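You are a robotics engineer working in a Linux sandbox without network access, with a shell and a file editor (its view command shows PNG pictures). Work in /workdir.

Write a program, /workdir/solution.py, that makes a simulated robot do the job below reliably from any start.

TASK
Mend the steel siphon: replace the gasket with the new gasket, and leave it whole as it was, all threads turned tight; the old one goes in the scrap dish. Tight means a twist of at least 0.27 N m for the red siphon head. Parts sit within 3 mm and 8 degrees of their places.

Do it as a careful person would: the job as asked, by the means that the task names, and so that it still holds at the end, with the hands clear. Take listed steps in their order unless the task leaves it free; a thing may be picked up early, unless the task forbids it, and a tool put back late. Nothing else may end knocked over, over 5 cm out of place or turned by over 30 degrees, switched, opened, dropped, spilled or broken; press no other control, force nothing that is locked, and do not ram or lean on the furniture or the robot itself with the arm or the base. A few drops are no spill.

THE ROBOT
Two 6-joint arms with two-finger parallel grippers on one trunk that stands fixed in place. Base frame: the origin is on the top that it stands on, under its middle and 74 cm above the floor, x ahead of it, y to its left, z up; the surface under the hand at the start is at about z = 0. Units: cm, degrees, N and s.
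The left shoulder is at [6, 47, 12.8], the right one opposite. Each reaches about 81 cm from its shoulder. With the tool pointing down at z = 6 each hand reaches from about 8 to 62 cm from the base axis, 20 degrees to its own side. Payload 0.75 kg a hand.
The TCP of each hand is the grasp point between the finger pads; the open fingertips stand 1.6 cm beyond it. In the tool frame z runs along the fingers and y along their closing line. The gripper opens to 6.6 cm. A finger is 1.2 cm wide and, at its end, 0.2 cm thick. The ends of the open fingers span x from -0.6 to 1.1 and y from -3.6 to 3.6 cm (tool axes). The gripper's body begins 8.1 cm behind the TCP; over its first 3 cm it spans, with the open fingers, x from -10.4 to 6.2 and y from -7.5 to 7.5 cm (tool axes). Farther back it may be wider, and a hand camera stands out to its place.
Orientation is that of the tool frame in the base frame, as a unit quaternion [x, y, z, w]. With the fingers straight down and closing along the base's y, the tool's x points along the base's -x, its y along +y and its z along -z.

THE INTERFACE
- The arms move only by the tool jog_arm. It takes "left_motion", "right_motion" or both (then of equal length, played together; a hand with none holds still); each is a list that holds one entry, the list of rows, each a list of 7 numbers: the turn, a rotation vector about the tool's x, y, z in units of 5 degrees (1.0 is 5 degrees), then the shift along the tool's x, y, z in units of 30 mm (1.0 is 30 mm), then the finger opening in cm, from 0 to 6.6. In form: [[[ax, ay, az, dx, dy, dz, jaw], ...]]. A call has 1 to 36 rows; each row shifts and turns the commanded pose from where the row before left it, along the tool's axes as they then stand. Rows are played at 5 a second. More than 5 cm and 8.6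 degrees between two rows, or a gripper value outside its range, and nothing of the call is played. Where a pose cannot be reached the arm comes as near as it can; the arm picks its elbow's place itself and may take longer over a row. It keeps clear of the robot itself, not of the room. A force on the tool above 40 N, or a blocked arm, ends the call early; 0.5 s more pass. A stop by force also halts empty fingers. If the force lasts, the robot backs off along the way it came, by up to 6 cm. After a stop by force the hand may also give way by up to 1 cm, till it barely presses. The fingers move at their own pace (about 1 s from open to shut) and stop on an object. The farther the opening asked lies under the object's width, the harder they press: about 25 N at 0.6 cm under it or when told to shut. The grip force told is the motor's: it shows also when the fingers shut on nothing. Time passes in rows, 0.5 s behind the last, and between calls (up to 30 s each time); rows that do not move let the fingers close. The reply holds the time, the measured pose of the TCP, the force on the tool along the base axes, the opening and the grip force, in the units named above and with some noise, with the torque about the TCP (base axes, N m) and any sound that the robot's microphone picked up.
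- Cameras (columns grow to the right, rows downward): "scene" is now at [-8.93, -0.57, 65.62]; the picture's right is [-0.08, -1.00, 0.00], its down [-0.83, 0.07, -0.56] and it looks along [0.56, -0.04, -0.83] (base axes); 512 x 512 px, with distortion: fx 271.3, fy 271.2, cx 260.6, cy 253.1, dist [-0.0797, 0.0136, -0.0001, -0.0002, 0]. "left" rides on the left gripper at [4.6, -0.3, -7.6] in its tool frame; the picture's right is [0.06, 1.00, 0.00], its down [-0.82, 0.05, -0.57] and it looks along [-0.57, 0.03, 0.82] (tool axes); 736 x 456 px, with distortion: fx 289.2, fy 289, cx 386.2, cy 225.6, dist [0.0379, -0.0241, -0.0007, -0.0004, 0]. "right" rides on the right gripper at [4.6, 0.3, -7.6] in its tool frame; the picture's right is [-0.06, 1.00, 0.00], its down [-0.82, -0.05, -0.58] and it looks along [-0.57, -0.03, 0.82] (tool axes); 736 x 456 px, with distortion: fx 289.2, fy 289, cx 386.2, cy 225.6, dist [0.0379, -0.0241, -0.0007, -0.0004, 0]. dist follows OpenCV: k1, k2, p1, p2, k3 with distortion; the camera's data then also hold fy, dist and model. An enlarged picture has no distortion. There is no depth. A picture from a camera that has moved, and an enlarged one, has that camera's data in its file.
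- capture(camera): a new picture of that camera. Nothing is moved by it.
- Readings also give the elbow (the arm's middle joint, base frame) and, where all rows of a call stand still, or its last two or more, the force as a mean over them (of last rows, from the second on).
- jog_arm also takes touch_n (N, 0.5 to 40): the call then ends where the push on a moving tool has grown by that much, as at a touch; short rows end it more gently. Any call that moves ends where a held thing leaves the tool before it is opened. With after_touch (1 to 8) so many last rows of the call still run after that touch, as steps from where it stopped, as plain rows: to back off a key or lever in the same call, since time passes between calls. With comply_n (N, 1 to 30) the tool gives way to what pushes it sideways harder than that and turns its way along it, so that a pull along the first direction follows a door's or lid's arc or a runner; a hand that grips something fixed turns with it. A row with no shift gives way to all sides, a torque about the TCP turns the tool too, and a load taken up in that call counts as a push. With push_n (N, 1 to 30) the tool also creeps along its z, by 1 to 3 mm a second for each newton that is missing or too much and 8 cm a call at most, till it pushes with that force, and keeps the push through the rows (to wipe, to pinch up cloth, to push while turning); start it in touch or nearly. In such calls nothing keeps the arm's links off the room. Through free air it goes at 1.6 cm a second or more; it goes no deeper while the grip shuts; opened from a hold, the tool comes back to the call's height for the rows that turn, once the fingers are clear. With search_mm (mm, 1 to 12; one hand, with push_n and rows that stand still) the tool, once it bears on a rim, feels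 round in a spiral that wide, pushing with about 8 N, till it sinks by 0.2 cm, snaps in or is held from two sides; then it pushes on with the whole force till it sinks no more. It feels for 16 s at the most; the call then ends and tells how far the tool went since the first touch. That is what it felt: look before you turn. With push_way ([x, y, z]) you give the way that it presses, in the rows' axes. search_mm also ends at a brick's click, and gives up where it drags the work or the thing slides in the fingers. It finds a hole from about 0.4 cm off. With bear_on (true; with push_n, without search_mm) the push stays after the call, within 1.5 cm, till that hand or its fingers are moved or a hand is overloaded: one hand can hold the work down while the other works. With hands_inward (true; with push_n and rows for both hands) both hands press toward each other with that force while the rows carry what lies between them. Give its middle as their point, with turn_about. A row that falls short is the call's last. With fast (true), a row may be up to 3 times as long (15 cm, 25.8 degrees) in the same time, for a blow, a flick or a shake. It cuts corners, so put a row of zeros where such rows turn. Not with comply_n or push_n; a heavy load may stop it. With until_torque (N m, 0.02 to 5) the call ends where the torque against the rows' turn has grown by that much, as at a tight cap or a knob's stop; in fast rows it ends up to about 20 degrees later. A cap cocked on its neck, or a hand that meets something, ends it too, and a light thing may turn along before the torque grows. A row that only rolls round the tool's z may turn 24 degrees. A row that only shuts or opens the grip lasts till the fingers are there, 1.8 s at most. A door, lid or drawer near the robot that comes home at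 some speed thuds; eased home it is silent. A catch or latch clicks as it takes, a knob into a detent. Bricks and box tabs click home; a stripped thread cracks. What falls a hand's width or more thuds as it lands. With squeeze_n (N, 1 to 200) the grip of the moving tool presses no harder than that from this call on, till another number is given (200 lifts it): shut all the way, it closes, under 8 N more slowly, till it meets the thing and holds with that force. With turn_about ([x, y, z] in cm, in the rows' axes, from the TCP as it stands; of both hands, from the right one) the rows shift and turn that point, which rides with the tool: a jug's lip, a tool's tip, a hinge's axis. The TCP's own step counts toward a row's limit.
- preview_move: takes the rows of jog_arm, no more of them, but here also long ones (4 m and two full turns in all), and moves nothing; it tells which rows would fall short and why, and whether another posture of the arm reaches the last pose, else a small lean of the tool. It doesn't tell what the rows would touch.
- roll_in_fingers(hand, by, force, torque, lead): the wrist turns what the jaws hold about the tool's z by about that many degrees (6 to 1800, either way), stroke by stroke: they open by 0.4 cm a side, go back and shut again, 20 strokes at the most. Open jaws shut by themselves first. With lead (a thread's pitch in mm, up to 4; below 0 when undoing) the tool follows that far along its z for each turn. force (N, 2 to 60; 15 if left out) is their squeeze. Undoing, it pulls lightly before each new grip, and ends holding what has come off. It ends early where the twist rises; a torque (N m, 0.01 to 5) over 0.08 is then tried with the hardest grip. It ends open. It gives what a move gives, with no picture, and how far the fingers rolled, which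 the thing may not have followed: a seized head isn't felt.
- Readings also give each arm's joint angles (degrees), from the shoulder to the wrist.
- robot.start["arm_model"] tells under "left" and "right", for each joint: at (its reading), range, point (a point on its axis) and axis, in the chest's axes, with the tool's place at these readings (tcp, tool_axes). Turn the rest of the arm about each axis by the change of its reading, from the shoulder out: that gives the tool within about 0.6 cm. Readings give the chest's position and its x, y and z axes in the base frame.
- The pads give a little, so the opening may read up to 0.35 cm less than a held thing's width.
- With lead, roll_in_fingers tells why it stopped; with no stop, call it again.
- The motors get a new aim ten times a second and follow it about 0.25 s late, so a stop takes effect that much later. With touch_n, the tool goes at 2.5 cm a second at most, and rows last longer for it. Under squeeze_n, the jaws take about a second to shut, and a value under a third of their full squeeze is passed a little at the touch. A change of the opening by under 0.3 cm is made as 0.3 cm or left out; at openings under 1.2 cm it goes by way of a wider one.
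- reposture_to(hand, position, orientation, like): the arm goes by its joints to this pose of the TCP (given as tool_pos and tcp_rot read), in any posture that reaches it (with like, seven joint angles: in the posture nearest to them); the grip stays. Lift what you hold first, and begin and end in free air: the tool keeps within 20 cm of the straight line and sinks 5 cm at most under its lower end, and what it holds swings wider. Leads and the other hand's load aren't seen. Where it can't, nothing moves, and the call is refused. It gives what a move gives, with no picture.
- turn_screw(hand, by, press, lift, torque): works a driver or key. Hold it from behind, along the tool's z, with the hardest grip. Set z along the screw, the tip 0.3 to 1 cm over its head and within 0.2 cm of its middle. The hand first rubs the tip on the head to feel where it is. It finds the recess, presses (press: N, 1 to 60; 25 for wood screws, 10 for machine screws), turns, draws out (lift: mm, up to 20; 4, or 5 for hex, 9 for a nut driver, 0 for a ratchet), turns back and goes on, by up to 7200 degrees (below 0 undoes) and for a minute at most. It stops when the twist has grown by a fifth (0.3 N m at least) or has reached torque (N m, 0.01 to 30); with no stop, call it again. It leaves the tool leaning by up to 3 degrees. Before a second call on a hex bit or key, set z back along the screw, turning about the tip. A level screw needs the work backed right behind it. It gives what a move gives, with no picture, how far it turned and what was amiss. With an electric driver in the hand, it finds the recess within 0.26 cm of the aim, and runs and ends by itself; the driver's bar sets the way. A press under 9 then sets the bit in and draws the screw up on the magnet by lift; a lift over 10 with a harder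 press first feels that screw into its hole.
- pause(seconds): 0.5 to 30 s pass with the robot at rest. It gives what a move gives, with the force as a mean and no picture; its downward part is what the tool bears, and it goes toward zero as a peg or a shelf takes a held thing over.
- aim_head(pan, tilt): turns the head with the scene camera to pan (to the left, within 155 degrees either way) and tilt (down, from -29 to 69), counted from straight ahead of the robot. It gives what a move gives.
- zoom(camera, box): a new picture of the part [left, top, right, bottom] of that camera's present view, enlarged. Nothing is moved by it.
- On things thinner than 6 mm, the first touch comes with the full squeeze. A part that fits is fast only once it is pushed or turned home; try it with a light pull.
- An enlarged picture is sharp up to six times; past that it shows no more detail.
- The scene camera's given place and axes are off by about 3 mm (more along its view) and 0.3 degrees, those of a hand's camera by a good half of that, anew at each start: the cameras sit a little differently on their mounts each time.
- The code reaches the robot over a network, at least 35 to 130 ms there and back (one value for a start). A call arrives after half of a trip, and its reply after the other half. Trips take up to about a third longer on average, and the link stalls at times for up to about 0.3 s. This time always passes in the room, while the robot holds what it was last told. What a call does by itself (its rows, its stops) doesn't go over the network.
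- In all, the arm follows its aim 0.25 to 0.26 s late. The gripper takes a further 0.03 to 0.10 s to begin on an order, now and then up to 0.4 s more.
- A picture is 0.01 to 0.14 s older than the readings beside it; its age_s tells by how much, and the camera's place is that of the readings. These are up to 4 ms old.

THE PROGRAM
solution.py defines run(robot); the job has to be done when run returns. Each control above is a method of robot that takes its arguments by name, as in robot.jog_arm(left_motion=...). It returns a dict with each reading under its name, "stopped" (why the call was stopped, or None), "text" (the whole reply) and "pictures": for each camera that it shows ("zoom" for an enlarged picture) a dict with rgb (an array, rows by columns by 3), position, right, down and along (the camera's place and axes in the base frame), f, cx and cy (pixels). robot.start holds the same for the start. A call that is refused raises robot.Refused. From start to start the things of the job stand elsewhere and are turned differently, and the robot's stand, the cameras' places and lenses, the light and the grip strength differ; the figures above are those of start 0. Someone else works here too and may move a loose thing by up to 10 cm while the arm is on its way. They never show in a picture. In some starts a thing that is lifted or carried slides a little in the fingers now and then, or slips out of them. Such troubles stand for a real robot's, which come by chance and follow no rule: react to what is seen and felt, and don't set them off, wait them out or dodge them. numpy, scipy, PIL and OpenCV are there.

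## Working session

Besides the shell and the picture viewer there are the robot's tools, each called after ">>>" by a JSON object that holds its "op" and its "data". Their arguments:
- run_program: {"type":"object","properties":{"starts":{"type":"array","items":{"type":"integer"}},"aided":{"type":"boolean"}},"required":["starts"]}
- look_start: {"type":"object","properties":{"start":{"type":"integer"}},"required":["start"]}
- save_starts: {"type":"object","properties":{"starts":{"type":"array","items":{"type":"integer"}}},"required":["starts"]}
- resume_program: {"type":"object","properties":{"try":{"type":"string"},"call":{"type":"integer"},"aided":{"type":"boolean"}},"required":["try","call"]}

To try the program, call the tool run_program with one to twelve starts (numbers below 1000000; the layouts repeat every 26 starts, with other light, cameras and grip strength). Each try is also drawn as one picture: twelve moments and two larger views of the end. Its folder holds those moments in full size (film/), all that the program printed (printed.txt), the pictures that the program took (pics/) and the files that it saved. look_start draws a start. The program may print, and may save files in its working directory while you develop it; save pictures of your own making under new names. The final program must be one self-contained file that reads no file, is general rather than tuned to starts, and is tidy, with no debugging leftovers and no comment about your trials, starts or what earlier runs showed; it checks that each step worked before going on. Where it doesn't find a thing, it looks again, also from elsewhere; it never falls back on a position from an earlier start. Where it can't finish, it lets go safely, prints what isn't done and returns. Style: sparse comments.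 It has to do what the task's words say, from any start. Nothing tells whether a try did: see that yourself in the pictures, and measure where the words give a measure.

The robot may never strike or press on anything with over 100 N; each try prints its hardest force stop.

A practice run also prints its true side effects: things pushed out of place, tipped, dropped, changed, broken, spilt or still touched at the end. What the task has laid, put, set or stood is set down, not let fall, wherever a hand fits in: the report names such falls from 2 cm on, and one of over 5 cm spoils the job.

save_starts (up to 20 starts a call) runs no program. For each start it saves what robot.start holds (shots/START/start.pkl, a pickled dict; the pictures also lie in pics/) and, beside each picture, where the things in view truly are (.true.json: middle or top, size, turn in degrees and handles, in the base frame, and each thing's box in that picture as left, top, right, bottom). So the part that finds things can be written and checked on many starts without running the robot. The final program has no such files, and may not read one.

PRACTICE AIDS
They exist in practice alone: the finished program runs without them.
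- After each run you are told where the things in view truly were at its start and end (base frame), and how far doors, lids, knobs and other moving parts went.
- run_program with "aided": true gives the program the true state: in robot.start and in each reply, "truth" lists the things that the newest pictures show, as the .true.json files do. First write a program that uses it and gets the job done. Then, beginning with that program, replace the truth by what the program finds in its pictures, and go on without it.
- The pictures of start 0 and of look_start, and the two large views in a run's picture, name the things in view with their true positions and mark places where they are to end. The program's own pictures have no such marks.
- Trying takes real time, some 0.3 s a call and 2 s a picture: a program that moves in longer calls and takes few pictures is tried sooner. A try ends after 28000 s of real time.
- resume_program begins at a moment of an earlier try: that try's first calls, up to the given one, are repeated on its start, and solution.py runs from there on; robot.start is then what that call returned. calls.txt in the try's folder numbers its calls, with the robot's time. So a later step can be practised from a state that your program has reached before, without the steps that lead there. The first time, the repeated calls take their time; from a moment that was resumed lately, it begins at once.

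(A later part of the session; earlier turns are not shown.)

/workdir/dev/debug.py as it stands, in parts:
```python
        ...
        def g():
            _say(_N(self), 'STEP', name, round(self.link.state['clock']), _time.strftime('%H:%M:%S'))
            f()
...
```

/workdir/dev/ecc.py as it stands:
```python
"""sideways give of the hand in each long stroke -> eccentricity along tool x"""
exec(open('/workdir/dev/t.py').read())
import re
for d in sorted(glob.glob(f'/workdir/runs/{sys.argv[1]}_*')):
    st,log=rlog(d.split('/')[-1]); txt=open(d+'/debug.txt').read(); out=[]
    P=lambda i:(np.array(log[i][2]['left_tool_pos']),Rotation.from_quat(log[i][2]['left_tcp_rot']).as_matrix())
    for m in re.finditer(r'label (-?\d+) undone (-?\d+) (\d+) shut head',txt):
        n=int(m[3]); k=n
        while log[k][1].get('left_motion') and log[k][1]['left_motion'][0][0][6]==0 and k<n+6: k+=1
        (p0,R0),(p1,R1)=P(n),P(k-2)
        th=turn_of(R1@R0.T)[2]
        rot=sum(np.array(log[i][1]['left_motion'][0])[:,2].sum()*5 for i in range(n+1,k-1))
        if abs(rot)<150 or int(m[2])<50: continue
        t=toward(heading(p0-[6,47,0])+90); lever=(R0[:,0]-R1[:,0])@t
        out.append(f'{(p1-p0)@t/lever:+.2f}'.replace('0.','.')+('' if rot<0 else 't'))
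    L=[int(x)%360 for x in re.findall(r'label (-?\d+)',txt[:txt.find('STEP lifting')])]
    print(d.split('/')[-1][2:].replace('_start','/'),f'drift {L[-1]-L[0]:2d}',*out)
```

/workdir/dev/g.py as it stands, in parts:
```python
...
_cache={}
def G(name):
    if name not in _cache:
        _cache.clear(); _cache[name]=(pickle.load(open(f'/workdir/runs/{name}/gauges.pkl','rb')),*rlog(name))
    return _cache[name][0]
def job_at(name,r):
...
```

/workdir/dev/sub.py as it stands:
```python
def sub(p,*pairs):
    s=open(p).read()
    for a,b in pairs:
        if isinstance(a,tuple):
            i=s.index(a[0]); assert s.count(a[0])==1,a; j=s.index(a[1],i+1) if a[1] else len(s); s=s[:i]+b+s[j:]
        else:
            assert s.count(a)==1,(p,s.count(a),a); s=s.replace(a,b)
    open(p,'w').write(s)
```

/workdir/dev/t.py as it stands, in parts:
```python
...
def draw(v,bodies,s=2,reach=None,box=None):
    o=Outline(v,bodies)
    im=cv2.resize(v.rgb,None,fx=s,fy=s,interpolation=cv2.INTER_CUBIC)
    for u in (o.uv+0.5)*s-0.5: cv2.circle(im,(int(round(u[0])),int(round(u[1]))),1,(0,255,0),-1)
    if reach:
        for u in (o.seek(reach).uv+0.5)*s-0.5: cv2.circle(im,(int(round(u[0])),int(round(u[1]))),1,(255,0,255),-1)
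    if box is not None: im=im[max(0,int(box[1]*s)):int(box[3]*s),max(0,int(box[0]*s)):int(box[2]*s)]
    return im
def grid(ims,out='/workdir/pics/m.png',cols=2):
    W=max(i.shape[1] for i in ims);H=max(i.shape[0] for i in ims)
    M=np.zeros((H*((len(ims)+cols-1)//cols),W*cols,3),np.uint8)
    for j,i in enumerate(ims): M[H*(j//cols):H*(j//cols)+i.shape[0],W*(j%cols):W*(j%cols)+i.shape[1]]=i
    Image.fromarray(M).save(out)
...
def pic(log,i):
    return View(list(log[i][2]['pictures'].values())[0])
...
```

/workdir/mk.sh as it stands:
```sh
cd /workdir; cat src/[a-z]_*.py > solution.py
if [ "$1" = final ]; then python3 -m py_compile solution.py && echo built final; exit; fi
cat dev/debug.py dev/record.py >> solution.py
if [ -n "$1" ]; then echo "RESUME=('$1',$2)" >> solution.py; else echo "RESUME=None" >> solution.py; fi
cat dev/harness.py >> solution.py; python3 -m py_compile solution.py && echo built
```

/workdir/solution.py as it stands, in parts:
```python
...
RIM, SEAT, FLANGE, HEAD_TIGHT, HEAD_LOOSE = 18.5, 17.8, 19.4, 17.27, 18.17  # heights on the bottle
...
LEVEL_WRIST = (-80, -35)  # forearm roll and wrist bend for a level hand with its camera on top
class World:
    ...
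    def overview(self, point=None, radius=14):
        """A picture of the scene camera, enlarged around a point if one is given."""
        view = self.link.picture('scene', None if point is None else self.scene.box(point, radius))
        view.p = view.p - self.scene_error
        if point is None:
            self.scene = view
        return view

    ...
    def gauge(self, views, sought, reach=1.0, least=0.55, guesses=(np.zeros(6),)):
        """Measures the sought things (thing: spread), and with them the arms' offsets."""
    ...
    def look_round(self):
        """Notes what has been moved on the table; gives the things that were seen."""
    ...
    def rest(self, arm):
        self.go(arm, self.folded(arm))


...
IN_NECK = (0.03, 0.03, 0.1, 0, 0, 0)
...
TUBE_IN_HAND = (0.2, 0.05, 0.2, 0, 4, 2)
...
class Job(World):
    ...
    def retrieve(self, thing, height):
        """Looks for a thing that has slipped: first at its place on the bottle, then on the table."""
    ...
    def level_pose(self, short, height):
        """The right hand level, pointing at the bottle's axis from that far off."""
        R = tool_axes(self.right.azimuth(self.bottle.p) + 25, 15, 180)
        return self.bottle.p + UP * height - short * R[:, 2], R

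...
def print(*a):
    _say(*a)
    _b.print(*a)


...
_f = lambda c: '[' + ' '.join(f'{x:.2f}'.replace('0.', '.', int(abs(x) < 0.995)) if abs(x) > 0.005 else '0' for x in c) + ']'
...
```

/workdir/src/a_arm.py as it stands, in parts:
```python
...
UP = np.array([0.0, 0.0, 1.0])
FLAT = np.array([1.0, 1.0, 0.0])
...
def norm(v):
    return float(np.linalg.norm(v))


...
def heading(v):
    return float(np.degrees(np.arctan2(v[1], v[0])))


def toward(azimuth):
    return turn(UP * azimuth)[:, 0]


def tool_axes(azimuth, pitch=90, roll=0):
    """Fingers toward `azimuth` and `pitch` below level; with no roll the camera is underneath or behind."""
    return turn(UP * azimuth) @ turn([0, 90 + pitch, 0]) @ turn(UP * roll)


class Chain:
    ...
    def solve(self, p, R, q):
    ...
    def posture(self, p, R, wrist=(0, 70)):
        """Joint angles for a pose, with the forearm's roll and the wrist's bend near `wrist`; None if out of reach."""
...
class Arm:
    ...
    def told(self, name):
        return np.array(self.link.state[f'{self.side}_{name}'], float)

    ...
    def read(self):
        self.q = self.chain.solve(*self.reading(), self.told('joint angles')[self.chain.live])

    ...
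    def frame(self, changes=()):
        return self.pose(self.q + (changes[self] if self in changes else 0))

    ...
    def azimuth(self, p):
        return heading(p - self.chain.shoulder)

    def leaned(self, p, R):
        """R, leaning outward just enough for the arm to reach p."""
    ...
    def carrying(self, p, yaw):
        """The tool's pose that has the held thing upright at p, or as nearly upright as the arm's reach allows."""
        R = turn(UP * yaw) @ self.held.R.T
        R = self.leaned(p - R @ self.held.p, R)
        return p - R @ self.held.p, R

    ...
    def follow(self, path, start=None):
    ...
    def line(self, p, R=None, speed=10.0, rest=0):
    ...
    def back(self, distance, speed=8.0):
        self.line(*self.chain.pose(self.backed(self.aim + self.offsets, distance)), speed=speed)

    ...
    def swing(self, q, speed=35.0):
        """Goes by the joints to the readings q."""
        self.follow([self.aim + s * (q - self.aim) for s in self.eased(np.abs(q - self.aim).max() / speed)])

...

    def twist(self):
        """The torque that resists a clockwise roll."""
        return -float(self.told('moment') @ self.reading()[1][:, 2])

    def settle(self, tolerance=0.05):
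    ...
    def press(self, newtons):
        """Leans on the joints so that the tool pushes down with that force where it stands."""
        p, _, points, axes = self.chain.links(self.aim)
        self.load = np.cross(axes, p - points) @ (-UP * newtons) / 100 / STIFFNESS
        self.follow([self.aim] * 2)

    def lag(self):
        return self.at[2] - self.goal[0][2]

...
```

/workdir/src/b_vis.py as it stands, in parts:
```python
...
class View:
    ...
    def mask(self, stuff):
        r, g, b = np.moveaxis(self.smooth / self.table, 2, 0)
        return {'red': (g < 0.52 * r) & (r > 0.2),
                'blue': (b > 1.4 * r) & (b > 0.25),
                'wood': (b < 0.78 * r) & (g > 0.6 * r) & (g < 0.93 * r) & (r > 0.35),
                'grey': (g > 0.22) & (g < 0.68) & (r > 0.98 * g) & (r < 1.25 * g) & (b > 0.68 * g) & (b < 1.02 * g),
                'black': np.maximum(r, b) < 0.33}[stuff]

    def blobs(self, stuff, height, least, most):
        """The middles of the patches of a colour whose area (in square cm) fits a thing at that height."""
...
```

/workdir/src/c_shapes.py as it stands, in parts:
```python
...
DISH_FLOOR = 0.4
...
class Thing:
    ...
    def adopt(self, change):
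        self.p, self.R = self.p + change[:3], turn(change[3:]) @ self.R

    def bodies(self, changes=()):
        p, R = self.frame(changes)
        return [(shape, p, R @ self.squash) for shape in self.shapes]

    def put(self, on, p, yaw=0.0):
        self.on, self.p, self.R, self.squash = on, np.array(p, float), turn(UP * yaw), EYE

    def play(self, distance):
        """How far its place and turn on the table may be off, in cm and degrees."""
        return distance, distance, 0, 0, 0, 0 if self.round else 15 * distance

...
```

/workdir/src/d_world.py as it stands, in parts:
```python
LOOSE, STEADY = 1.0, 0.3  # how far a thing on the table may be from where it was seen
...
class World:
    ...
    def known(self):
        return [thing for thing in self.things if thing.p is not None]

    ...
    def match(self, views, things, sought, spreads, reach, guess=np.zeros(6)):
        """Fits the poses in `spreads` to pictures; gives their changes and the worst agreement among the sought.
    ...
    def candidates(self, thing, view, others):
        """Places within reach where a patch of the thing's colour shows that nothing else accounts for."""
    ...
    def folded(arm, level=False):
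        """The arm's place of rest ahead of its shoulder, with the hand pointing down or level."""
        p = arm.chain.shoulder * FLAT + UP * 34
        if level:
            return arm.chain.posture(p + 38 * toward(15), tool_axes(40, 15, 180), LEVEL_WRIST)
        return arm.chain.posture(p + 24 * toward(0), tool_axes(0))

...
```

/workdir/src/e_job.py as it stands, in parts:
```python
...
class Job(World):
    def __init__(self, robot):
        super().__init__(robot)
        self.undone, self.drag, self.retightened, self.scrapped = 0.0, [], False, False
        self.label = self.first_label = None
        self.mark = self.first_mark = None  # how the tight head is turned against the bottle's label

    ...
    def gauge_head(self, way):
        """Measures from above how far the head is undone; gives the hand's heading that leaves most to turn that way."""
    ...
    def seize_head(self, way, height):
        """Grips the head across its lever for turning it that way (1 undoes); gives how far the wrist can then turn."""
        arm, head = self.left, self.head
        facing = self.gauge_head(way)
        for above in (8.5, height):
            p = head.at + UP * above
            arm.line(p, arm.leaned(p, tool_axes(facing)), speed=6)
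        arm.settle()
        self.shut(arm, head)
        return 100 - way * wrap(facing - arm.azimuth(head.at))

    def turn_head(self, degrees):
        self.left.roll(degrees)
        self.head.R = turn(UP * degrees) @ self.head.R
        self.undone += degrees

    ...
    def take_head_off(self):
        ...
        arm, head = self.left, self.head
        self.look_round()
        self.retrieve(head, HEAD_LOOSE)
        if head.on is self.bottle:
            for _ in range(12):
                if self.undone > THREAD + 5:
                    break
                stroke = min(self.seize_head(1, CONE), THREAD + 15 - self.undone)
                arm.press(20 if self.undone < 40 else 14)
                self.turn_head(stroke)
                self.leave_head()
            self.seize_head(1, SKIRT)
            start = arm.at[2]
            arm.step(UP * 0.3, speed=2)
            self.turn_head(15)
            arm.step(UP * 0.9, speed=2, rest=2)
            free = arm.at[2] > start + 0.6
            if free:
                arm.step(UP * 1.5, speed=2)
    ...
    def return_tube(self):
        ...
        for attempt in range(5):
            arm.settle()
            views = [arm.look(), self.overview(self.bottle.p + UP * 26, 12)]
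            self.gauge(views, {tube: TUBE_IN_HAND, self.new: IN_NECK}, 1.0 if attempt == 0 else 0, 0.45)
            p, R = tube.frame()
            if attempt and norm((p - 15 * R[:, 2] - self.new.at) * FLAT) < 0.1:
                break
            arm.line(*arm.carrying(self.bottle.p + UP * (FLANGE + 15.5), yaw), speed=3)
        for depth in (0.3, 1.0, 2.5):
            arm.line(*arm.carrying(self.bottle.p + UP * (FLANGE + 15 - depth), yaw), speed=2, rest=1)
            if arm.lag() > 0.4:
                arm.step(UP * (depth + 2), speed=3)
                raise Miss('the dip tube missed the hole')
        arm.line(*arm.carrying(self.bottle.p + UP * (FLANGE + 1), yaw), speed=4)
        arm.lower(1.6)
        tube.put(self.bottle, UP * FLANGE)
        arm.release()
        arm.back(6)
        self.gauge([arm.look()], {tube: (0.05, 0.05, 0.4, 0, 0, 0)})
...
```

```bash
cd /workdir; export OMP_NUM_THREADS=1; cp -r src /tmp/src_032
python3 - <<'E'
exec(open('dev/sub.py').read())
sub('src/a_arm.py',("""    def twist(self):
""","""    def stir(self, radius):
        \"\"\"Goes round in a level spiral, out to that radius and back.\"\"\"
        (p, R), u = self.goal, np.linspace(0, 1, 33)[1:]
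        places = [p + radius * np.sin(np.pi * s) * toward(1080 * s) for s in u]
        self.follow([self.chain.solve(place, R, self.aim + self.offsets) - self.offsets for place in places])

    def twist(self):
"""))
E
cat > dev/exp_tube.py <<'E'


def _return_tube(self):
    arm, tube = self.right, self.tube
    self.rest(self.left)
    self.retrieve(tube, FLANGE)
    self.look_round()
    R = self.level_pose(0, 0)[1]
    yaw = heading(R @ tube.R[:, 0])
    top = self.bottle.p + UP * (FLANGE + 15)
    q = arm.chain.posture(*arm.carrying(top + UP * 2.5, yaw), LEVEL_WRIST)
    arm.swing(q - arm.offsets, speed=15)
    def tip():
        p, R = tube.frame()
        return (p - 15 * R[:, 2] - self.new.at - UP * 1.6)
    def look(reach=0):
        self.gauge([arm.look(), self.overview(self.bottle.p + UP * 26, 12)], {tube: TUBE_IN_HAND, self.new: IN_NECK}, reach, 0.45)
    for attempt in range(5):
        arm.settle()
        look(1.0 if attempt == 0 else 0)
        if attempt and norm(tip() * FLAT) < 0.1:
            break
        arm.line(*arm.carrying(self.bottle.p + UP * (FLANGE + 15.5), yaw), speed=3)
    az = arm.azimuth(self.bottle.p)
    for off, a in [(0, 0)] + [(o, a) for o in (0.25, 0.45) for a in (0, 90, 180, 270)]:
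        d = off * toward(az + a)
        if off:
            arm.line(*arm.carrying(self.bottle.p + d + UP * (FLANGE + 15.5), yaw), speed=3)
            arm.settle()
        t0 = tip()
        arm.line(*arm.carrying(self.bottle.p + d + UP * (FLANGE + 14.5), yaw), speed=2, rest=1)
        out = f'EXP off {off} a {a} hover {_f(t0)} lag {arm.lag():.2f} tip {_f(tip())}'
        look()
        out += f' seen {_f(tip())}'
        for r in (0.35, 0.6, 0.9):
            if arm.lag() < 0.15:
                break
            arm.stir(r)
            out += f' | r{r} lag {arm.lag():.2f} {_f(tip())} F{arm.told("ft_force")}'
        arm.line(*arm.carrying(self.bottle.p + d * 0 + UP * (FLANGE + 14.0), yaw), speed=2, rest=1)
        out += f' || deeper lag {arm.lag():.2f}'
        arm.line(*arm.carrying(self.bottle.p + UP * (FLANGE + 16), yaw), speed=3)
        arm.settle()
        look()
        print(out)
    raise SystemExit


Job.return_tube = _return_tube
E
./mk.sh 032_start41 366; cat dev/exp_tube.py >> solution.py; sed -i 's/^    raise SystemExit/    self.stopped = 1/' solution.py
cat >> solution.py <<'E'
_steps2 = Job.steps
Job.steps = lambda self: _steps2(self)[:6]
E
python3 -m py_compile solution.py; sed -n 360,370p runs/032_start41/calls.txt | cut -c1-120
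```

```text
built
360 516.1 s jog_arm
361 516.2 s capture
362 516.4 s zoom
363 517.8 s jog_arm
364 518.8 s jog_arm
365 519.0 s capture
366 519.1 s zoom
367 521.1 s jog_arm
368 522.5 s jog_arm
369 524.6 s jog_arm
370 525.5 s jog_arm
```

>>> {"op": "resume_program", "data": {"try": "032_start41", "call": 366}}

```text
start 41: the program ran to its end; ended at 987 s after 300 calls; force stops 0; side effects: soda tube is still touched; picture: runs/033_start41/film.png
truly, at the start (base frame, cm): new gasket middle [5.9, 31.3, 0.8], turned -154.0 degrees; red siphon head middle [25.6, 9.5, 21.1], turned -90.0 degrees; scrap dish top [14.3, -15.7, 0.4], turned -75.0 degrees; tube stand middle [30.6, 30.0, 3.8], turned -90.0 degrees; leaflet middle [50.7, 40.0, 13.3], turned -96.0 degrees; steel siphon bottle middle [25.6, 10.0, 9.3], turned -90.0 degrees
truly, at the end (base frame, cm): new gasket middle [25.7, 10.0, 18.6], turned -50.0 degrees; white dip tube middle [25.8, 9.7, 28.8], turned -98.0 degrees; brass valve middle [25.7, 10.0, 37.9], turned -98.0 degrees; valve spring middle [25.8, 10.0, 38.7], turned -98.0 degrees; red siphon head middle [7.9, 15.7, 3.8], turned -75.0 degrees; gasket middle [11.9, 2.8, 0.8], turned -44.0 degrees; scrap dish top [14.3, -15.7, 0.4], turned -75.0 degrees; steel siphon bottle middle [25.7, 10.0, 9.3], turned -90.0 degrees; leaflet middle [50.7, 40.0, 13.3], turned -96.0 degrees; tube stand middle [30.6, 30.0, 3.8], turned -90.0 degrees; scrap dish middle [14.3, -15.7, 1.3], turned -75.0 degrees
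 270 hover [.35 -.11 .46] lag 0.31 tip [.32 -.07 -.08] seen [.30 -.04 -.02] | r0.35 lag -0.10 [.02 0 -.46] F[-3.2 -5.6 -2.6] || deeper lag -0.17
EXP off 0.45 a 0 hover [.20 .40 .51] lag 0.31 tip [.12 .55 -.08] seen [0 .48 -.05] | r0.35 lag 0.30 [.06 .38 -.06] F[-4.3 -4.5  0. ] | r0.6 lag -0.14 [-.04 .24 -.51] F[-3.5 -6.1 -3.5] || deeper lag -0.12
EXP off 0.45 a 90 hover [-.51 .08 .46] lag 0.31 tip [-.46 .28 -.08] seen [-.43 .16 -.09] | r0.35 lag 0.30 [-.44 .07 -.09] F[-5.  -8.  -1.7] | r0.6 lag -0.11 [-.19 -.17 -.51] F[-4.2 -7.6 -4.8] || deeper lag -0.05
While putting the dip tube back: the dip tube and the new gasket did not show as expected.
EXP off 0 a 0 hover [-.07 -.06 .57] lag 0.21 tip [-.02 .12 -.18] seen [.01 .06 -.09] | r0.35 lag -0.21 [.09 -.01 -.54] F[-3.4 -5.7 -1.6] || deeper lag -0.13
EXP off 0.25 a 0 hover [.08 .24 .62] lag 0.27 tip [-.05 .32 -.12] seen [-.06 .18 -.12] | r0.35 lag -0.16 [0 .07 -.55] F[-1.9 -5.4 -0.8] || deeper lag -0.10
EXP off 0.25 a 90 hover [-.33 .10 .60] lag 0.31 tip [-.27 .20 -.07] seen [-.29 .16 -.12] | r0.35 lag -0.22 [-.10 -.08 -.68] F[-3.4 -5.6 -1.4] || deeper lag -0.12
EXP off 0.25 a 180 hover [-.24 -.22 .53] lag 0.26 tip [-.08 -.21 -.13] seen [-.10 -.20 -.10] | r0.35 lag -0.22 [.04 -.45 -.59] F[-1.8 -5.9 -2.8] || deeper lag -0.04
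EXP off 0.25 a 270 hover [.32 -.16 .58] lag 0.27 tip [.11 .12 -.11] seen [.06 .04 -.04] | r0.35 lag -0.27 [.08 -.11 -.60] F[-1.3 -1.3 -1.3] || deeper lag -0.13
EXP off 0.45 a 0 hover [.02 .41 .61] lag 0.44 tip [.07 .60 .05] seen [.10 .49 .12] | r0.35 lag 0.44 [0 .45 .08] F[-3.9 -7.1  1. ] | r0.6 lag -0.13 [.09 .39 -.50] F[-5.  -7.1 -4. ] || deeper lag -0.02
EXP off 0.45 a 90 hover [-.56 .16 .41] lag 0.46 tip [-.61 .42 .07] seen [-.58 .27 .14] | r0.35 lag 0.46 [-.45 .10 .12] F[-2.6 -5.8  1.4] | r0.6 lag 0.44 [-.51 .10 .11] F[-3.3 -7.8 -0.4] | r0.9 lag -0.09 [-.24 0 -.43] F[-4.5 -7.7 -2. ] || deeper lag -0.03
EXP off 0.45 a 180 hover [-.19 -.52 .60] lag 0.45 tip [-.17 -.30 .05] seen [-.18 -.42 .17] | r0.35 lag 0.44 [-.11 -.55 .12] F[-3.6 -7.2  0.2] | r0.6 lag 0.43 [-.15 -.46 .11] F[-4.2 -6.7 -1.1] | r0.9 lag 0.42 [-.30 -.52 .10] F[-4.2 -7.3  0.1] || deeper lag 0.93
EXP off 0.45 a 270 hover [.43 -.16 .53] lag 0.47 tip [.43 -.13 .09] seen [.48 -.27 .13] | r0.35 lag 0.46 [.42 -.21 .12] F[-3.9 -4.9 -0.1] | r0.6 lag 0.45 [.59 -.26 .11] F[-2.9 -5.5  2. ] | r0.9 lag 0.43 [.51 -.15 .09] F[-4.7 -6.7  0.6] || deeper lag 0.97
The gasket is replaced, the head is tight and the old gasket is in the dish.
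```

```bash
cd /workdir; grep -E 'EXP|While|FAIL' runs/033_start41/debug.txt | head -12 | cut -c1-260; grep -o 'gauge[*A-Z]* [0-9.]*' runs/033_start41/debug.txt | tail -45 | tr '\n' ' '; ls runs/033_start41/*FAIL*
```

```text
EXP off 0 a 0 hover [.01 -.03 .54] lag 0.31 tip [-.01 0 -.14] seen [-.31 0 -.15] | r0.35 lag -0.02 [-.04 -.05 -.51] F[-0.8 -3.6 -1.2] || deeper lag -0.06
EXP off 0.25 a 0 hover [.09 .29 .53] lag 0.27 tip [-.10 .23 -.13] seen [-.18 .26 -.19] | r0.35 lag -0.13 [.03 .22 -.59] F[-4.9 -8.9 -4.8] || deeper lag -0.02
EXP off 0.25 a 90 hover [-.20 .15 .81] lag 0.16 tip [-.19 .17 -.23] seen [-.22 .15 -.24] | r0.35 lag -0.12 [-.01 0 -.55] F[-2.6 -6.1 -3.7] || deeper lag -0.32
EXP off 0.25 a 180 hover [-.15 -.30 .64] lag 0.13 tip [-.05 -.15 -.25] seen [-.16 -.16 -.29] | r0.35 lag -0.18 [.03 -.32 -.63] F[-3.6 -5.  -3.7] || deeper lag 0.05
EXP off 0.25 a 270 hover [.35 -.11 .46] lag 0.31 tip [.32 -.07 -.08] seen [.30 -.04 -.02] | r0.35 lag -0.10 [.02 0 -.46] F[-3.2 -5.6 -2.6] || deeper lag -0.17
EXP off 0.45 a 0 hover [.20 .40 .51] lag 0.31 tip [.12 .55 -.08] seen [0 .48 -.05] | r0.35 lag 0.30 [.06 .38 -.06] F[-4.3 -4.5  0. ] | r0.6 lag -0.14 [-.04 .24 -.51] F[-3.5 -6.1 -3.5] || deeper lag -0.12
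EXP off 0.45 a 90 hover [-.51 .08 .46] lag 0.31 tip [-.46 .28 -.08] seen [-.43 .16 -.09] | r0.35 lag 0.30 [-.44 .07 -.09] F[-5.  -8.  -1.7] | r0.6 lag -0.11 [-.19 -.17 -.51] F[-4.2 -7.6 -4.8] || deeper lag -0.05
499 gaugeFAIL 0.35 bottle[.05 .09 0 0 0 0] right[-.04 .02 .02 .10 .03 -.06] dip[.03 -.01 .02 0 -5.52 .62] new[.01 0 .02 0 0 0]
While putting the dip tube back: the dip tube and the new gasket did not show as expected.
EXP off 0 a 0 hover [-.07 -.06 .57] lag 0.21 tip [-.02 .12 -.18] seen [.01 .06 -.09] | r0.35 lag -0.21 [.09 -.01 -.54] F[-3.4 -5.7 -1.6] || deeper lag -0.13
EXP off 0.25 a 0 hover [.08 .24 .62] lag 0.27 tip [-.05 .32 -.12] seen [-.06 .18 -.12] | r0.35 lag -0.16 [0 .07 -.55] F[-1.9 -5.4 -0.8] || deeper lag -0.10
EXP off 0.25 a 90 hover [-.33 .10 .60] lag 0.31 tip [-.27 .20 -.07] seen [-.29 .16 -.12] | r0.35 lag -0.22 [-.10 -.08 -.68] F[-3.4 -5.6 -1.4] || deeper lag -0.12
gauge 0.88 gauge 0.84 gauge 0.79 gauge 0.79 gauge 0.84 gauge 0.88 gauge 0.64 gauge 0.69 gauge 0.67 gauge 0.71 gauge 0.69 gauge 0.73 gauge 0.68 gauge 0.72 gauge 0.68 gauge 0.71 gauge 0.69 gauge 0.69 gauge 0.66 gauge 0.65 gauge 0.68 gauge 0.69 gauge 0.69 gauge 0.71 gaugeFAIL 0.35 gauge 0.66 gauge 0.68 gauge 0.72 gauge 0.68 gauge 0.67 gauge 0.68 gauge 0.68 gauge 0.68 gauge 0.69 gauge 0.67 gauge 0.72 gauge 0.67 gauge 0.7 gauge 0.68 gauge 0.66 gauge 0.68 gauge 0.72 gauge 0.72 gauge 0.73 gauge 0.71 runs/033_start41/g0499FAIL.jpg
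```

```bash
cd /workdir; export OMP_NUM_THREADS=1; sed -e 's/if abs(rot)<150 or int(m\[2\])<50: continue/if rot>0 or abs(rot)<30: continue/' -e "s/+('' if rot<0 else 't')/+f'({-rot:.0f},{lever:.1f})'/" dev/ecc.py > /tmp/ecc2.py; python3 /tmp/ecc2.py 032; python3 /tmp/ecc2.py 031; grep -A22 'STEP taking the head' runs/032_start39/debug.txt | cut -c1-200
```

```text
2/30 drift  9 +.06(121,1.2) +.13(181,1.9) +.11(180,1.9) +.07(181,1.9) +.13(180,1.9) +.01(181,1.9) +.07(81,1.1)
2/32 drift 11 -.30(118,1.3) +.00(190,2.0) -.00(181,2.0) +.14(181,2.0) +.21(180,2.0) +.27(179,2.0) +.25(85,1.1)
2/33 drift  7 -.05(127,1.4) -.01(181,2.0) -.06(180,2.0) -.01(181,2.0) +.09(181,2.0) +.03(181,2.0) +.24(73,0.8)
2/34 drift  1 -.08(125,1.4) +.06(193,2.0) +.14(181,1.9) +.07(181,2.0) +.11(181,2.0) +.00(180,2.0) +.07(72,0.9)
2/35 drift  7 -.02(134,1.5) +.43(191,2.0) +.32(180,2.0) +.25(179,2.0) +.42(180,2.0) +.51(180,2.0) +.34(66,0.7)
2/36 drift  5 +.07(134,1.6) +.10(193,2.0) +.08(180,2.0) +.19(181,2.0) +.07(180,2.0) +.13(181,2.0) +.55(62,0.6)
2/37 drift  2 -.07(136,1.6) -.05(180,2.0) -.20(181,2.0) -.17(181,2.0) -.02(181,2.0) -.08(181,2.0) -.12(60,0.6)
2/38 drift  0 -.01(120,1.4) -.29(192,2.0) -.18(180,2.0) -.12(181,2.0) -.20(181,2.0) -.28(181,2.0) -.12(77,0.9)
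2/39 drift 33 +.24(133,1.5) +.26(181,2.0) +.17(180,2.0) +.37(180,2.0) +.49(180,2.0) +.49(180,2.0) +.59(84,1.1)
2/40 drift  3 +.13(120,1.3) +.22(191,2.0) +.28(180,2.0) +.24(180,2.0) +.22(180,2.0) +.34(180,2.0) +.46(76,1.0)
2/41 drift  0 -.01(128,1.5) -.10(181,2.0) -.08(181,2.0) -.08(181,2.0) -.11(181,2.0) -.07(181,2.0) -.17(69,0.8)
2/42 drift  2 +.26(129,1.4) +.23(180,2.0) +.19(180,2.0) +.28(180,2.0) +.21(180,2.0) +.23(180,2.0) +.33(69,0.8)
1/14 drift  3 +.26(121,1.3) +.09(180,2.0) +.15(181,2.0) +.19(180,2.0) +.03(180,2.0) +.12(180,2.0) +.04(78,1.0)
1/20 drift  1 -.30(122,1.3) -.11(196,2.0) -.12(181,2.0) -.07(181,2.0) -.15(181,2.0) -.14(181,2.0) -.10(74,0.9)
1/22 drift  6 -.25(126,1.4) +.15(192,2.0) +.24(180,2.0) +.07(181,2.0) -.06(180,2.0) +.01(181,2.0) +.06(76,0.9)
1/24 drift  1 +.18(121,1.4) -.09(192,2.0) -.14(181,2.0) -.16(181,2.0) -.12(181,2.0) -.02(181,2.0) -.08(76,0.8)
1/25 drift  0 -.08(122,1.3) -.06(182,2.0) -.12(181,2.0) -.08(181,2.0) -.09(181,2.0) -.08(181,2.0) -.04(74,0.9)
1/26 drift  0 +.09(127,1.5) -.06(193,2.0) -.14(181,2.0) +.04(181,2.0) +.00(181,2.0) -.07(181,2.0) -.04(69,0.7)
1/27 drift  6 -.23(126,1.4) +.07(194,2.0) -.14(180,2.0) +.05(181,2.0) -.03(181,2.0) +.03(181,2.0) -.05(76,0.9)
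1/28 drift  6 -.14(134,1.5) +.03(190,2.0) +.11(181,2.0) +.18(181,2.0) +.16(180,2.0) +.20(181,2.0) +.34(63,0.7)
1/29 drift 11 -.08(122,1.4) +.16(192,2.0) +.11(181,2.0) +.08(181,2.0) -.07(181,2.0) -.01(181,2.0) +.19(82,1.0)
1/30 drift  7 -.12(122,1.2) +.20(190,2.0) +.09(180,1.9) +.02(180,1.9) +.19(180,1.9) +.32(181,1.9) +.09(80,1.0)
1/31 drift  4 +.23(122,1.3) +.30(180,2.0) +.25(179,2.0) +.26(180,2.0) +.31(180,2.0) +.23(180,2.0) +.31(78,0.9)
1/5 drift -1 -.06(122,1.4) +.05(193,2.0) -.00(180,2.0) +.07(181,2.0) +.05(181,2.0) +.06(181,2.0) +.07(72,0.8)
9 STEP taking the head off 6 01:02:24
16 gauge 1.0 bottle[-.24 .03 0 0 0 0] left[-.81 -.21 -.26 1.58 .96 -.53] head[0 0 .01 0 0 -2.58]
23 gauge 1.0 bottle[-.02 0 0 0 0 0] left[-.01 -.02 -.01 .03 .03 .02] head[0 0 .02 0 0 .07]
label -180 undone 0 28 shut head 5.02 32.5 err [.02 -.02 -.04] [.07 .06 -.05]
30 turn 133 undone 133 M -0.2 err [.30 .42 0] 5.02
41 gauge 0.99 bottle[-.14 .27 0 0 0 0] left[0 -.03 -.04 .33 -.16 -.07] head[0 0 .04 0 0 -.40]
label -176 undone 128 48 shut head 4.94 32.9 err [.03 .02 -.03] [.12 -.17 .14]
50 turn 180 undone 308 M -0.21 err [.49 .17 .25] 4.94
59 gauge 1.0 bottle[-.02 .01 0 0 0 0] left[-.01 -.02 -.02 .05 .03 .01] head[0 0 .05 0 0 .48]
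label -176 undone 309 67 shut head 4.99 33.2 err [.05 -.07 .08] [.13 -.04 .02]
69 turn 180 undone 489 M -0.17 err [.42 .13 .10] 5.02
80 gauge 0.99 bottle[-.03 0 0 0 0 0] left[-.01 -.01 -.01 .08 .01 -.01] head[0 0 .04 0 0 .38]
label -176 undone 489 88 shut head 5.04 33.5 err [-.01 -.05 -.07] [.06 -.03 -.02]
90 turn 180 undone 669 M -0.13 err [.51 .60 .10] 5.02
101 gauge 0.99 bottle[.08 .49 0 0 0 0] left[.02 .02 0 .01 -.05 -.01] head[0 0 .06 0 0 .27]
label -171 undone 663 106 shut head 5.04 33.2 err [-.03 -.01 .03] [.01 -.12 -.05]
108 turn 180 undone 843 M -0.21 err [.66 .64 .07] 5.02
119 gauge 0.99 bottle[.06 .42 0 0 0 0] left[0 -.01 -.02 .08 -.03 -.04] head[0 0 .02 0 0 .78]
label -165 undone 839 123 shut head 5.06 33.2 err [-.01 -.01 0] [.05 -.02 -.01]
125 turn 180 undone 1018 M -0.15 err [.63 .79 .09] 5.04
136 gauge 0.94 bottle[.08 .62 0 0 0 0] left[.03 .02 -.01 .06 -.01 .01] head[0 0 .03 0 0 .58]
label -157 undone 1011 144 shut head 5.02 32.5 err [-.08 -.10 -.04] [0 -.15 0]
146 turn 84 undone 1095 M -0.34 err [.36 .43 .04] 5.02
```

```bash
cd /workdir; export OMP_NUM_THREADS=1
python3 - <<'E'
exec(open('dev/sub.py').read())
sub('src/e_job.py',
("""        for depth in (0.3, 1.0, 2.5):
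            arm.line(*arm.carrying(self.bottle.p + UP * (FLANGE + 15 - depth), yaw), speed=2, rest=1)
""","""        arm.line(*arm.carrying(self.bottle.p + UP * (FLANGE + 14.5), yaw), speed=2, rest=1)
        for radius in (0.35, 0.6, 0.9):
            if arm.lag() > 0.1:
                arm.stir(radius)
        for depth in (1.1, 2.5):
            arm.line(*arm.carrying(self.bottle.p + UP * (FLANGE + 15 - depth), yaw), speed=2, rest=1)
"""),
("""                arm.press(20 if self.undone < 40 else 14)
                self.turn_head(stroke)
""","""                p, R = arm.frame()
                arm.press(20 if self.undone < 40 else 14)
                self.turn_head(stroke)
                if stroke > 150:
                    # An off-centre grip rocks the bottle; it shows in how far half a turn pushes the hand aside.
                    self.off_centre = np.clip(self.off_centre + 0.35 * (arm.at - p) @ R[:, 0], -0.6, 0.6)
"""),
("""        facing = self.gauge_head(way)
        for above in (8.5, height):
            p = head.at + UP * above
            arm.line(p, arm.leaned(p, tool_axes(facing)), speed=6)
""","""        facing = self.gauge_head(way)
        R = tool_axes(facing)
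        for above in (8.5, height):
            p = head.at + UP * above + R[:, 0] * self.off_centre * (way > 0)
            arm.line(p, arm.leaned(p, R), speed=6)
"""),
("""        self.undone, self.drag, self.retightened, self.scrapped = 0.0, [], False, False
""","""        self.undone, self.off_centre, self.drag = 0.0, 0.0, []
        self.retightened = self.scrapped = False
"""))
E
grep -A22 'STEP putting the old' runs/032_start38/debug.txt | cut -c1-200 | head -40; ls runs/032_start38/*FAIL*
```

```text
label -181 undone -1 602 STEP putting the old gasket in the dish 859 01:30:37
604 plan right [11.72 -6.71  2.35] [  82.   20.  104.   -0.   56. -113.] tilt 0 0.4s
605 plan right [11.72 -6.71  2.35] [  82.   20.  104.   -0.   56. -113.] tilt 0 0.3s
613 gauge 0.77 bottle[.03 0 0 0 0 0] old[.05 .88 0 0 0 0] right[0 -.44 -.27 -.30 .60 -.37]
615 gaugeFAIL 0.54 bottle[.07 .01 0 0 0 0] old[-.11 0 0 0 0 0] right[.01 -.03 -.02 .04 .03 -.05]
While putting the old gasket in the dish: the old gasket did not show as expected.
624 STEP putting the old gasket in the dish 900 01:31:15
626 plan right [11.77 -5.83  2.35] [  82.   21.  102.   -0.   57. -113.] tilt 0 0.4s
627 plan right [11.77 -5.83  2.35] [  82.   21.  102.   -0.   57. -113.] tilt 0 0.3s
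636 gauge 0.78 bottle[.03 0 0 0 0 0] old[-.15 .01 0 0 0 0] right[.07 -.18 -.13 .10 .17 -.49]
640 gauge 0.59 bottle[0 0 0 0 0 0] old[-.11 -.02 0 0 0 0] right[0 .06 .05 .03 .04 0]
646 shut old gasket 3.06 15.6 err [.03 .07 -.10] [-.08 -.02 -.10]
647 plan right [  6.95 -21.97   2.65] [ 88.  -5. 139.   0.  47. -77.] tilt 0 0.1s
654 gauge 0.84 bottle[0 0 0 0 0 0] right[-.13 .17 .23 -.63 1.49 1.16] old[.12 -.02 -.38 .47 .62 0]
654 gauge 0.97 bottle[0 0 0 0 0 0] scrap[-.05 .03 0 0 0 -.16] right[0 0 -.01 .09 -.03 -.01]
While putting the old gasket in the dish: the old gasket is not in the dish.
674 STEP putting the old gasket in the dish 971 01:32:32
676 plan right [  7.02 -22.01   2.75] [ 88.  -5. 139.  -0.  47. -77.] tilt 0 0.4s
677 plan right [  7.02 -22.01   2.75] [ 88.  -5. 139.  -0.  47. -77.] tilt 0 0.4s
683 gauge 0.82 bottle[0 0 0 0 0 0] old[-.05 -.01 0 0 0 0] right[-.22 -.21 .25 .54 -.98 -.03]
686 gauge 0.71 bottle[0 0 0 0 0 0] old[.01 .08 0 0 0 0] right[0 .03 .05 -.17 -.19 .02]
692 shut old gasket 3.06 17.3 err [-.04 -.05 -.03] [-.07 -.01 -.02]
693 plan right [  6.61 -21.38   2.73] [ 89.  -4. 137.   0.  47. -76.] tilt 0 0.1s
702 gauge* 0.8 bottle[0 0 0 0 0 0] right[0 .02 -.04 -.04 .32 .09] old[.06 -.02 -.11 .37 .59 0]
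702 gauge 0.97 bottle[0 0 0 0 0 0] scrap[-.01 .02 0 0 0 -.08] right[0 0 -.01 .02 -.01 0]
The gasket is replaced, the head is tight and the old gasket is in the dish.
runs/032_start38/g0283FAIL.jpg
runs/032_start38/g0615FAIL.jpg
```

```bash
cd /workdir; diff <(cat /tmp/src_032/*.py) <(cat src/*.py); grep -B4 -A8 '283 gaugeFAIL' runs/032_start38/debug.txt | cut -c1-200
```

```text
297a298,303
>     def stir(self, radius):
>         """Goes round in a level spiral, out to that radius and back."""
>         (p, R), u = self.goal, np.linspace(0, 1, 33)[1:]
>         places = [p + radius * np.sin(np.pi * s) * toward(1080 * s) for s in u]
>         self.follow([self.chain.solve(place, R, self.aim + self.offsets) - self.offsets for place in places])
> 
1125c1131,1132
<         self.undone, self.drag, self.retightened, self.scrapped = 0.0, [], False, False
---
>         self.undone, self.off_centre, self.drag = 0.0, 0.0, []
>         self.retightened = self.scrapped = False
1297a1305
>         R = tool_axes(facing)
1299,1300c1307,1308
<             p = head.at + UP * above
<             arm.line(p, arm.leaned(p, tool_axes(facing)), speed=6)
---
>             p = head.at + UP * above + R[:, 0] * self.off_centre * (way > 0)
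>             arm.line(p, arm.leaned(p, R), speed=6)
1324a1333
>                 p, R = arm.frame()
1326a1336,1338
>                 if stroke > 150:
>                     # An off-centre grip rocks the bottle; it shows in how far half a turn pushes the hand aside.
>                     self.off_centre = np.clip(self.off_centre + 0.35 * (arm.at - p) @ R[:, 0], -0.6, 0.6)
1492c1504,1508
<         for depth in (0.3, 1.0, 2.5):
---
>         arm.line(*arm.carrying(self.bottle.p + UP * (FLANGE + 14.5), yaw), speed=2, rest=1)
>         for radius in (0.35, 0.6, 0.9):
>             if arm.lag() > 0.1:
>                 arm.stir(radius)
>         for depth in (1.1, 2.5):
259 gauge 0.81 bottle[.06 -.21 0 0 0 0] left[.01 .09 .08 .03 .06 .69] old[-.10 .01 .03 -.17 5.97 0]
272 STEP fitting the new gasket 390 01:14:50
273 plan left [17.87 15.77  2.32] [  76.    4.  130.  -18.   37. -121.] tilt 15 0.4s
278 gauge 0.8 bottle[.05 .10 0 0 0 0] new[.21 0 0 0 0 0] left[.01 -.19 -.63 .01 .79 -.51]
283 gaugeFAIL 0.0 bottle[.05 -.07 0 0 0 0] new[0 0 0 0 0 0] left[.01 -.02 .02 -.03 .01 .04]
While fitting the new gasket: the new gasket did not show as expected.
293 STEP fitting the new gasket 430 01:16:27
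294 plan left [28.59 15.43  2.21] [49. 35. 85. 10. 89. 17.] tilt 30 0.5s
303 gauge 0.88 bottle[-.10 -.13 0 0 0 0] new[.22 .20 0 0 0 0] left[-.20 .02 .04 -.39 -.39 .50]
307 gauge 0.74 bottle[.01 -.02 0 0 0 0] new[.04 -.03 0 0 0 0] left[0 .04 .03 .01 -.09 -.14]
313 shut new gasket 3.13 16.2 err [-.02 -.02 .02] [-.07 .05 .06]
314 plan left [21.3   4.83 21.77] [ 59.  28.  57.  27. 109.  65.] tilt 30 0.1s
323 gauge 0.7 bottle[.22 .17 0 0 0 0] left[.03 -.05 0 -.05 .10 .06] new[-.06 -.02 .07 .97 -.26 0]
```

View /workdir/runs/032_start38/g0615FAIL.jpg

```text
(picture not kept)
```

View /workdir/runs/032_start38/g0283FAIL.jpg

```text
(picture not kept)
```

```bash
cd /workdir; export OMP_NUM_THREADS=1; cat > /tmp/a.py <<'E'
exec(open('/workdir/dev/g.py').read())
import io,contextlib
ims=[]
for d in sorted(glob.glob('/workdir/runs/032_*'))+sorted(glob.glob('/workdir/runs/031_*')):
    name=d.split('/')[-1]
    recs=G(name); log=_cache[name][2]
    rs=[r for r in recs if 'scrap dish' in r['sought'] and r['ok']]
    for r in rs:
        j,views,sought=job_at(name,r)
        n=next((i for i in range(r['n'],len(log)) if log[i][0]=='zoom'),None)
        if n is None: continue
        v=pic(log,n)
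        for t in j.things:
            if t.name in r['after'] and t.on is None: t.p,t.R=r['after'][t.name]
        j.old.put(None,j.dish.p+UP*DISH_FLOOR); j.right.held=None
        for a in j.arms: a.q=j.folded(a)-a.offsets
        others=[o for o in j.known() if o is not j.old]
        c=list(j.candidates(j.old,v,others))
        ch,ag=j.match([v],[j.old]+others,[j.old],{j.old:j.old.play(LOOSE)},2.5)
        print(name,n,'cands',len(c),'direct',round(ag,2),ch[j.old][:2], 'blobs',len(v.blobs(*j.old.patch)))
        if 'start38' in name or len(c)!=1 or ag<0.8:
            j.old.adopt(ch[j.old]); im=draw(v,j.old.bodies(),1); m=v.mask('grey'); im2=v.rgb.copy(); im2[m]=(0,255,0); ims+= [im[::2,::2],im2[::2,::2]]
grid(ims,cols=4)
E
python3 /tmp/a.py
```

```text
032_start30 653 cands 2 direct 0.87 [-0.   -0.37] blobs 2
032_start32 671 cands 2 direct 0.71 [-0.33  0.16] blobs 2
032_start33 628 cands 2 direct 0.84 [-0.08  0.04] blobs 2
032_start34 633 cands 1 direct 0.85 [ 0.47 -0.13] blobs 1
032_start35 659 cands 2 direct 0.88 [-0.4   0.14] blobs 3
032_start36 624 cands 2 direct 0.88 [ 0.21 -0.23] blobs 2
032_start37 638 cands 2 direct 0.86 [-0.23  0.63] blobs 2
032_start38 669 cands 1 direct 0.66 [0.2  0.02] blobs 1
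032_start38 717 cands 1 direct 0.72 [-0.01  0.67] blobs 1
032_start39 693 cands 4 direct 0.88 [-0.02  0.3 ] blobs 4
032_start40 636 cands 2 direct 0.86 [-0.43  0.15] blobs 2
032_start41 708 cands 2 direct 0.85 [-0.51  0.2 ] blobs 2
032_start42 658 cands 2 direct 0.83 [-0.62  0.23] blobs 2
031_start14 649 cands 2 direct 0.84 [-0.12  0.44] blobs 2
031_start20 669 cands 2 direct 0.87 [0.45 0.61] blobs 2
031_start22 680 cands 2 direct 0.86 [-0.3  0.1] blobs 2
031_start24 620 cands 2 direct 0.82 [-0.33  0.18] blobs 2
031_start25 660 cands 2 direct 0.79 [ 0.25 -0.08] blobs 2
031_start26 643 cands 2 direct 0.84 [-0.26 -0.06] blobs 2
031_start27 728 cands 2 direct 0.72 [-0.84 -0.17] blobs 2
031_start28 627 cands 2 direct 0.85 [-0.28 -0.42] blobs 3
031_start29 628 cands 2 direct 0.85 [0.01 0.33] blobs 2
031_start31 633 cands 2 direct 0.84 [-0.06 -0.15] blobs 2
031_start5 627 cands 2 direct 0.83 [-0.39 -0.19] blobs 2
```

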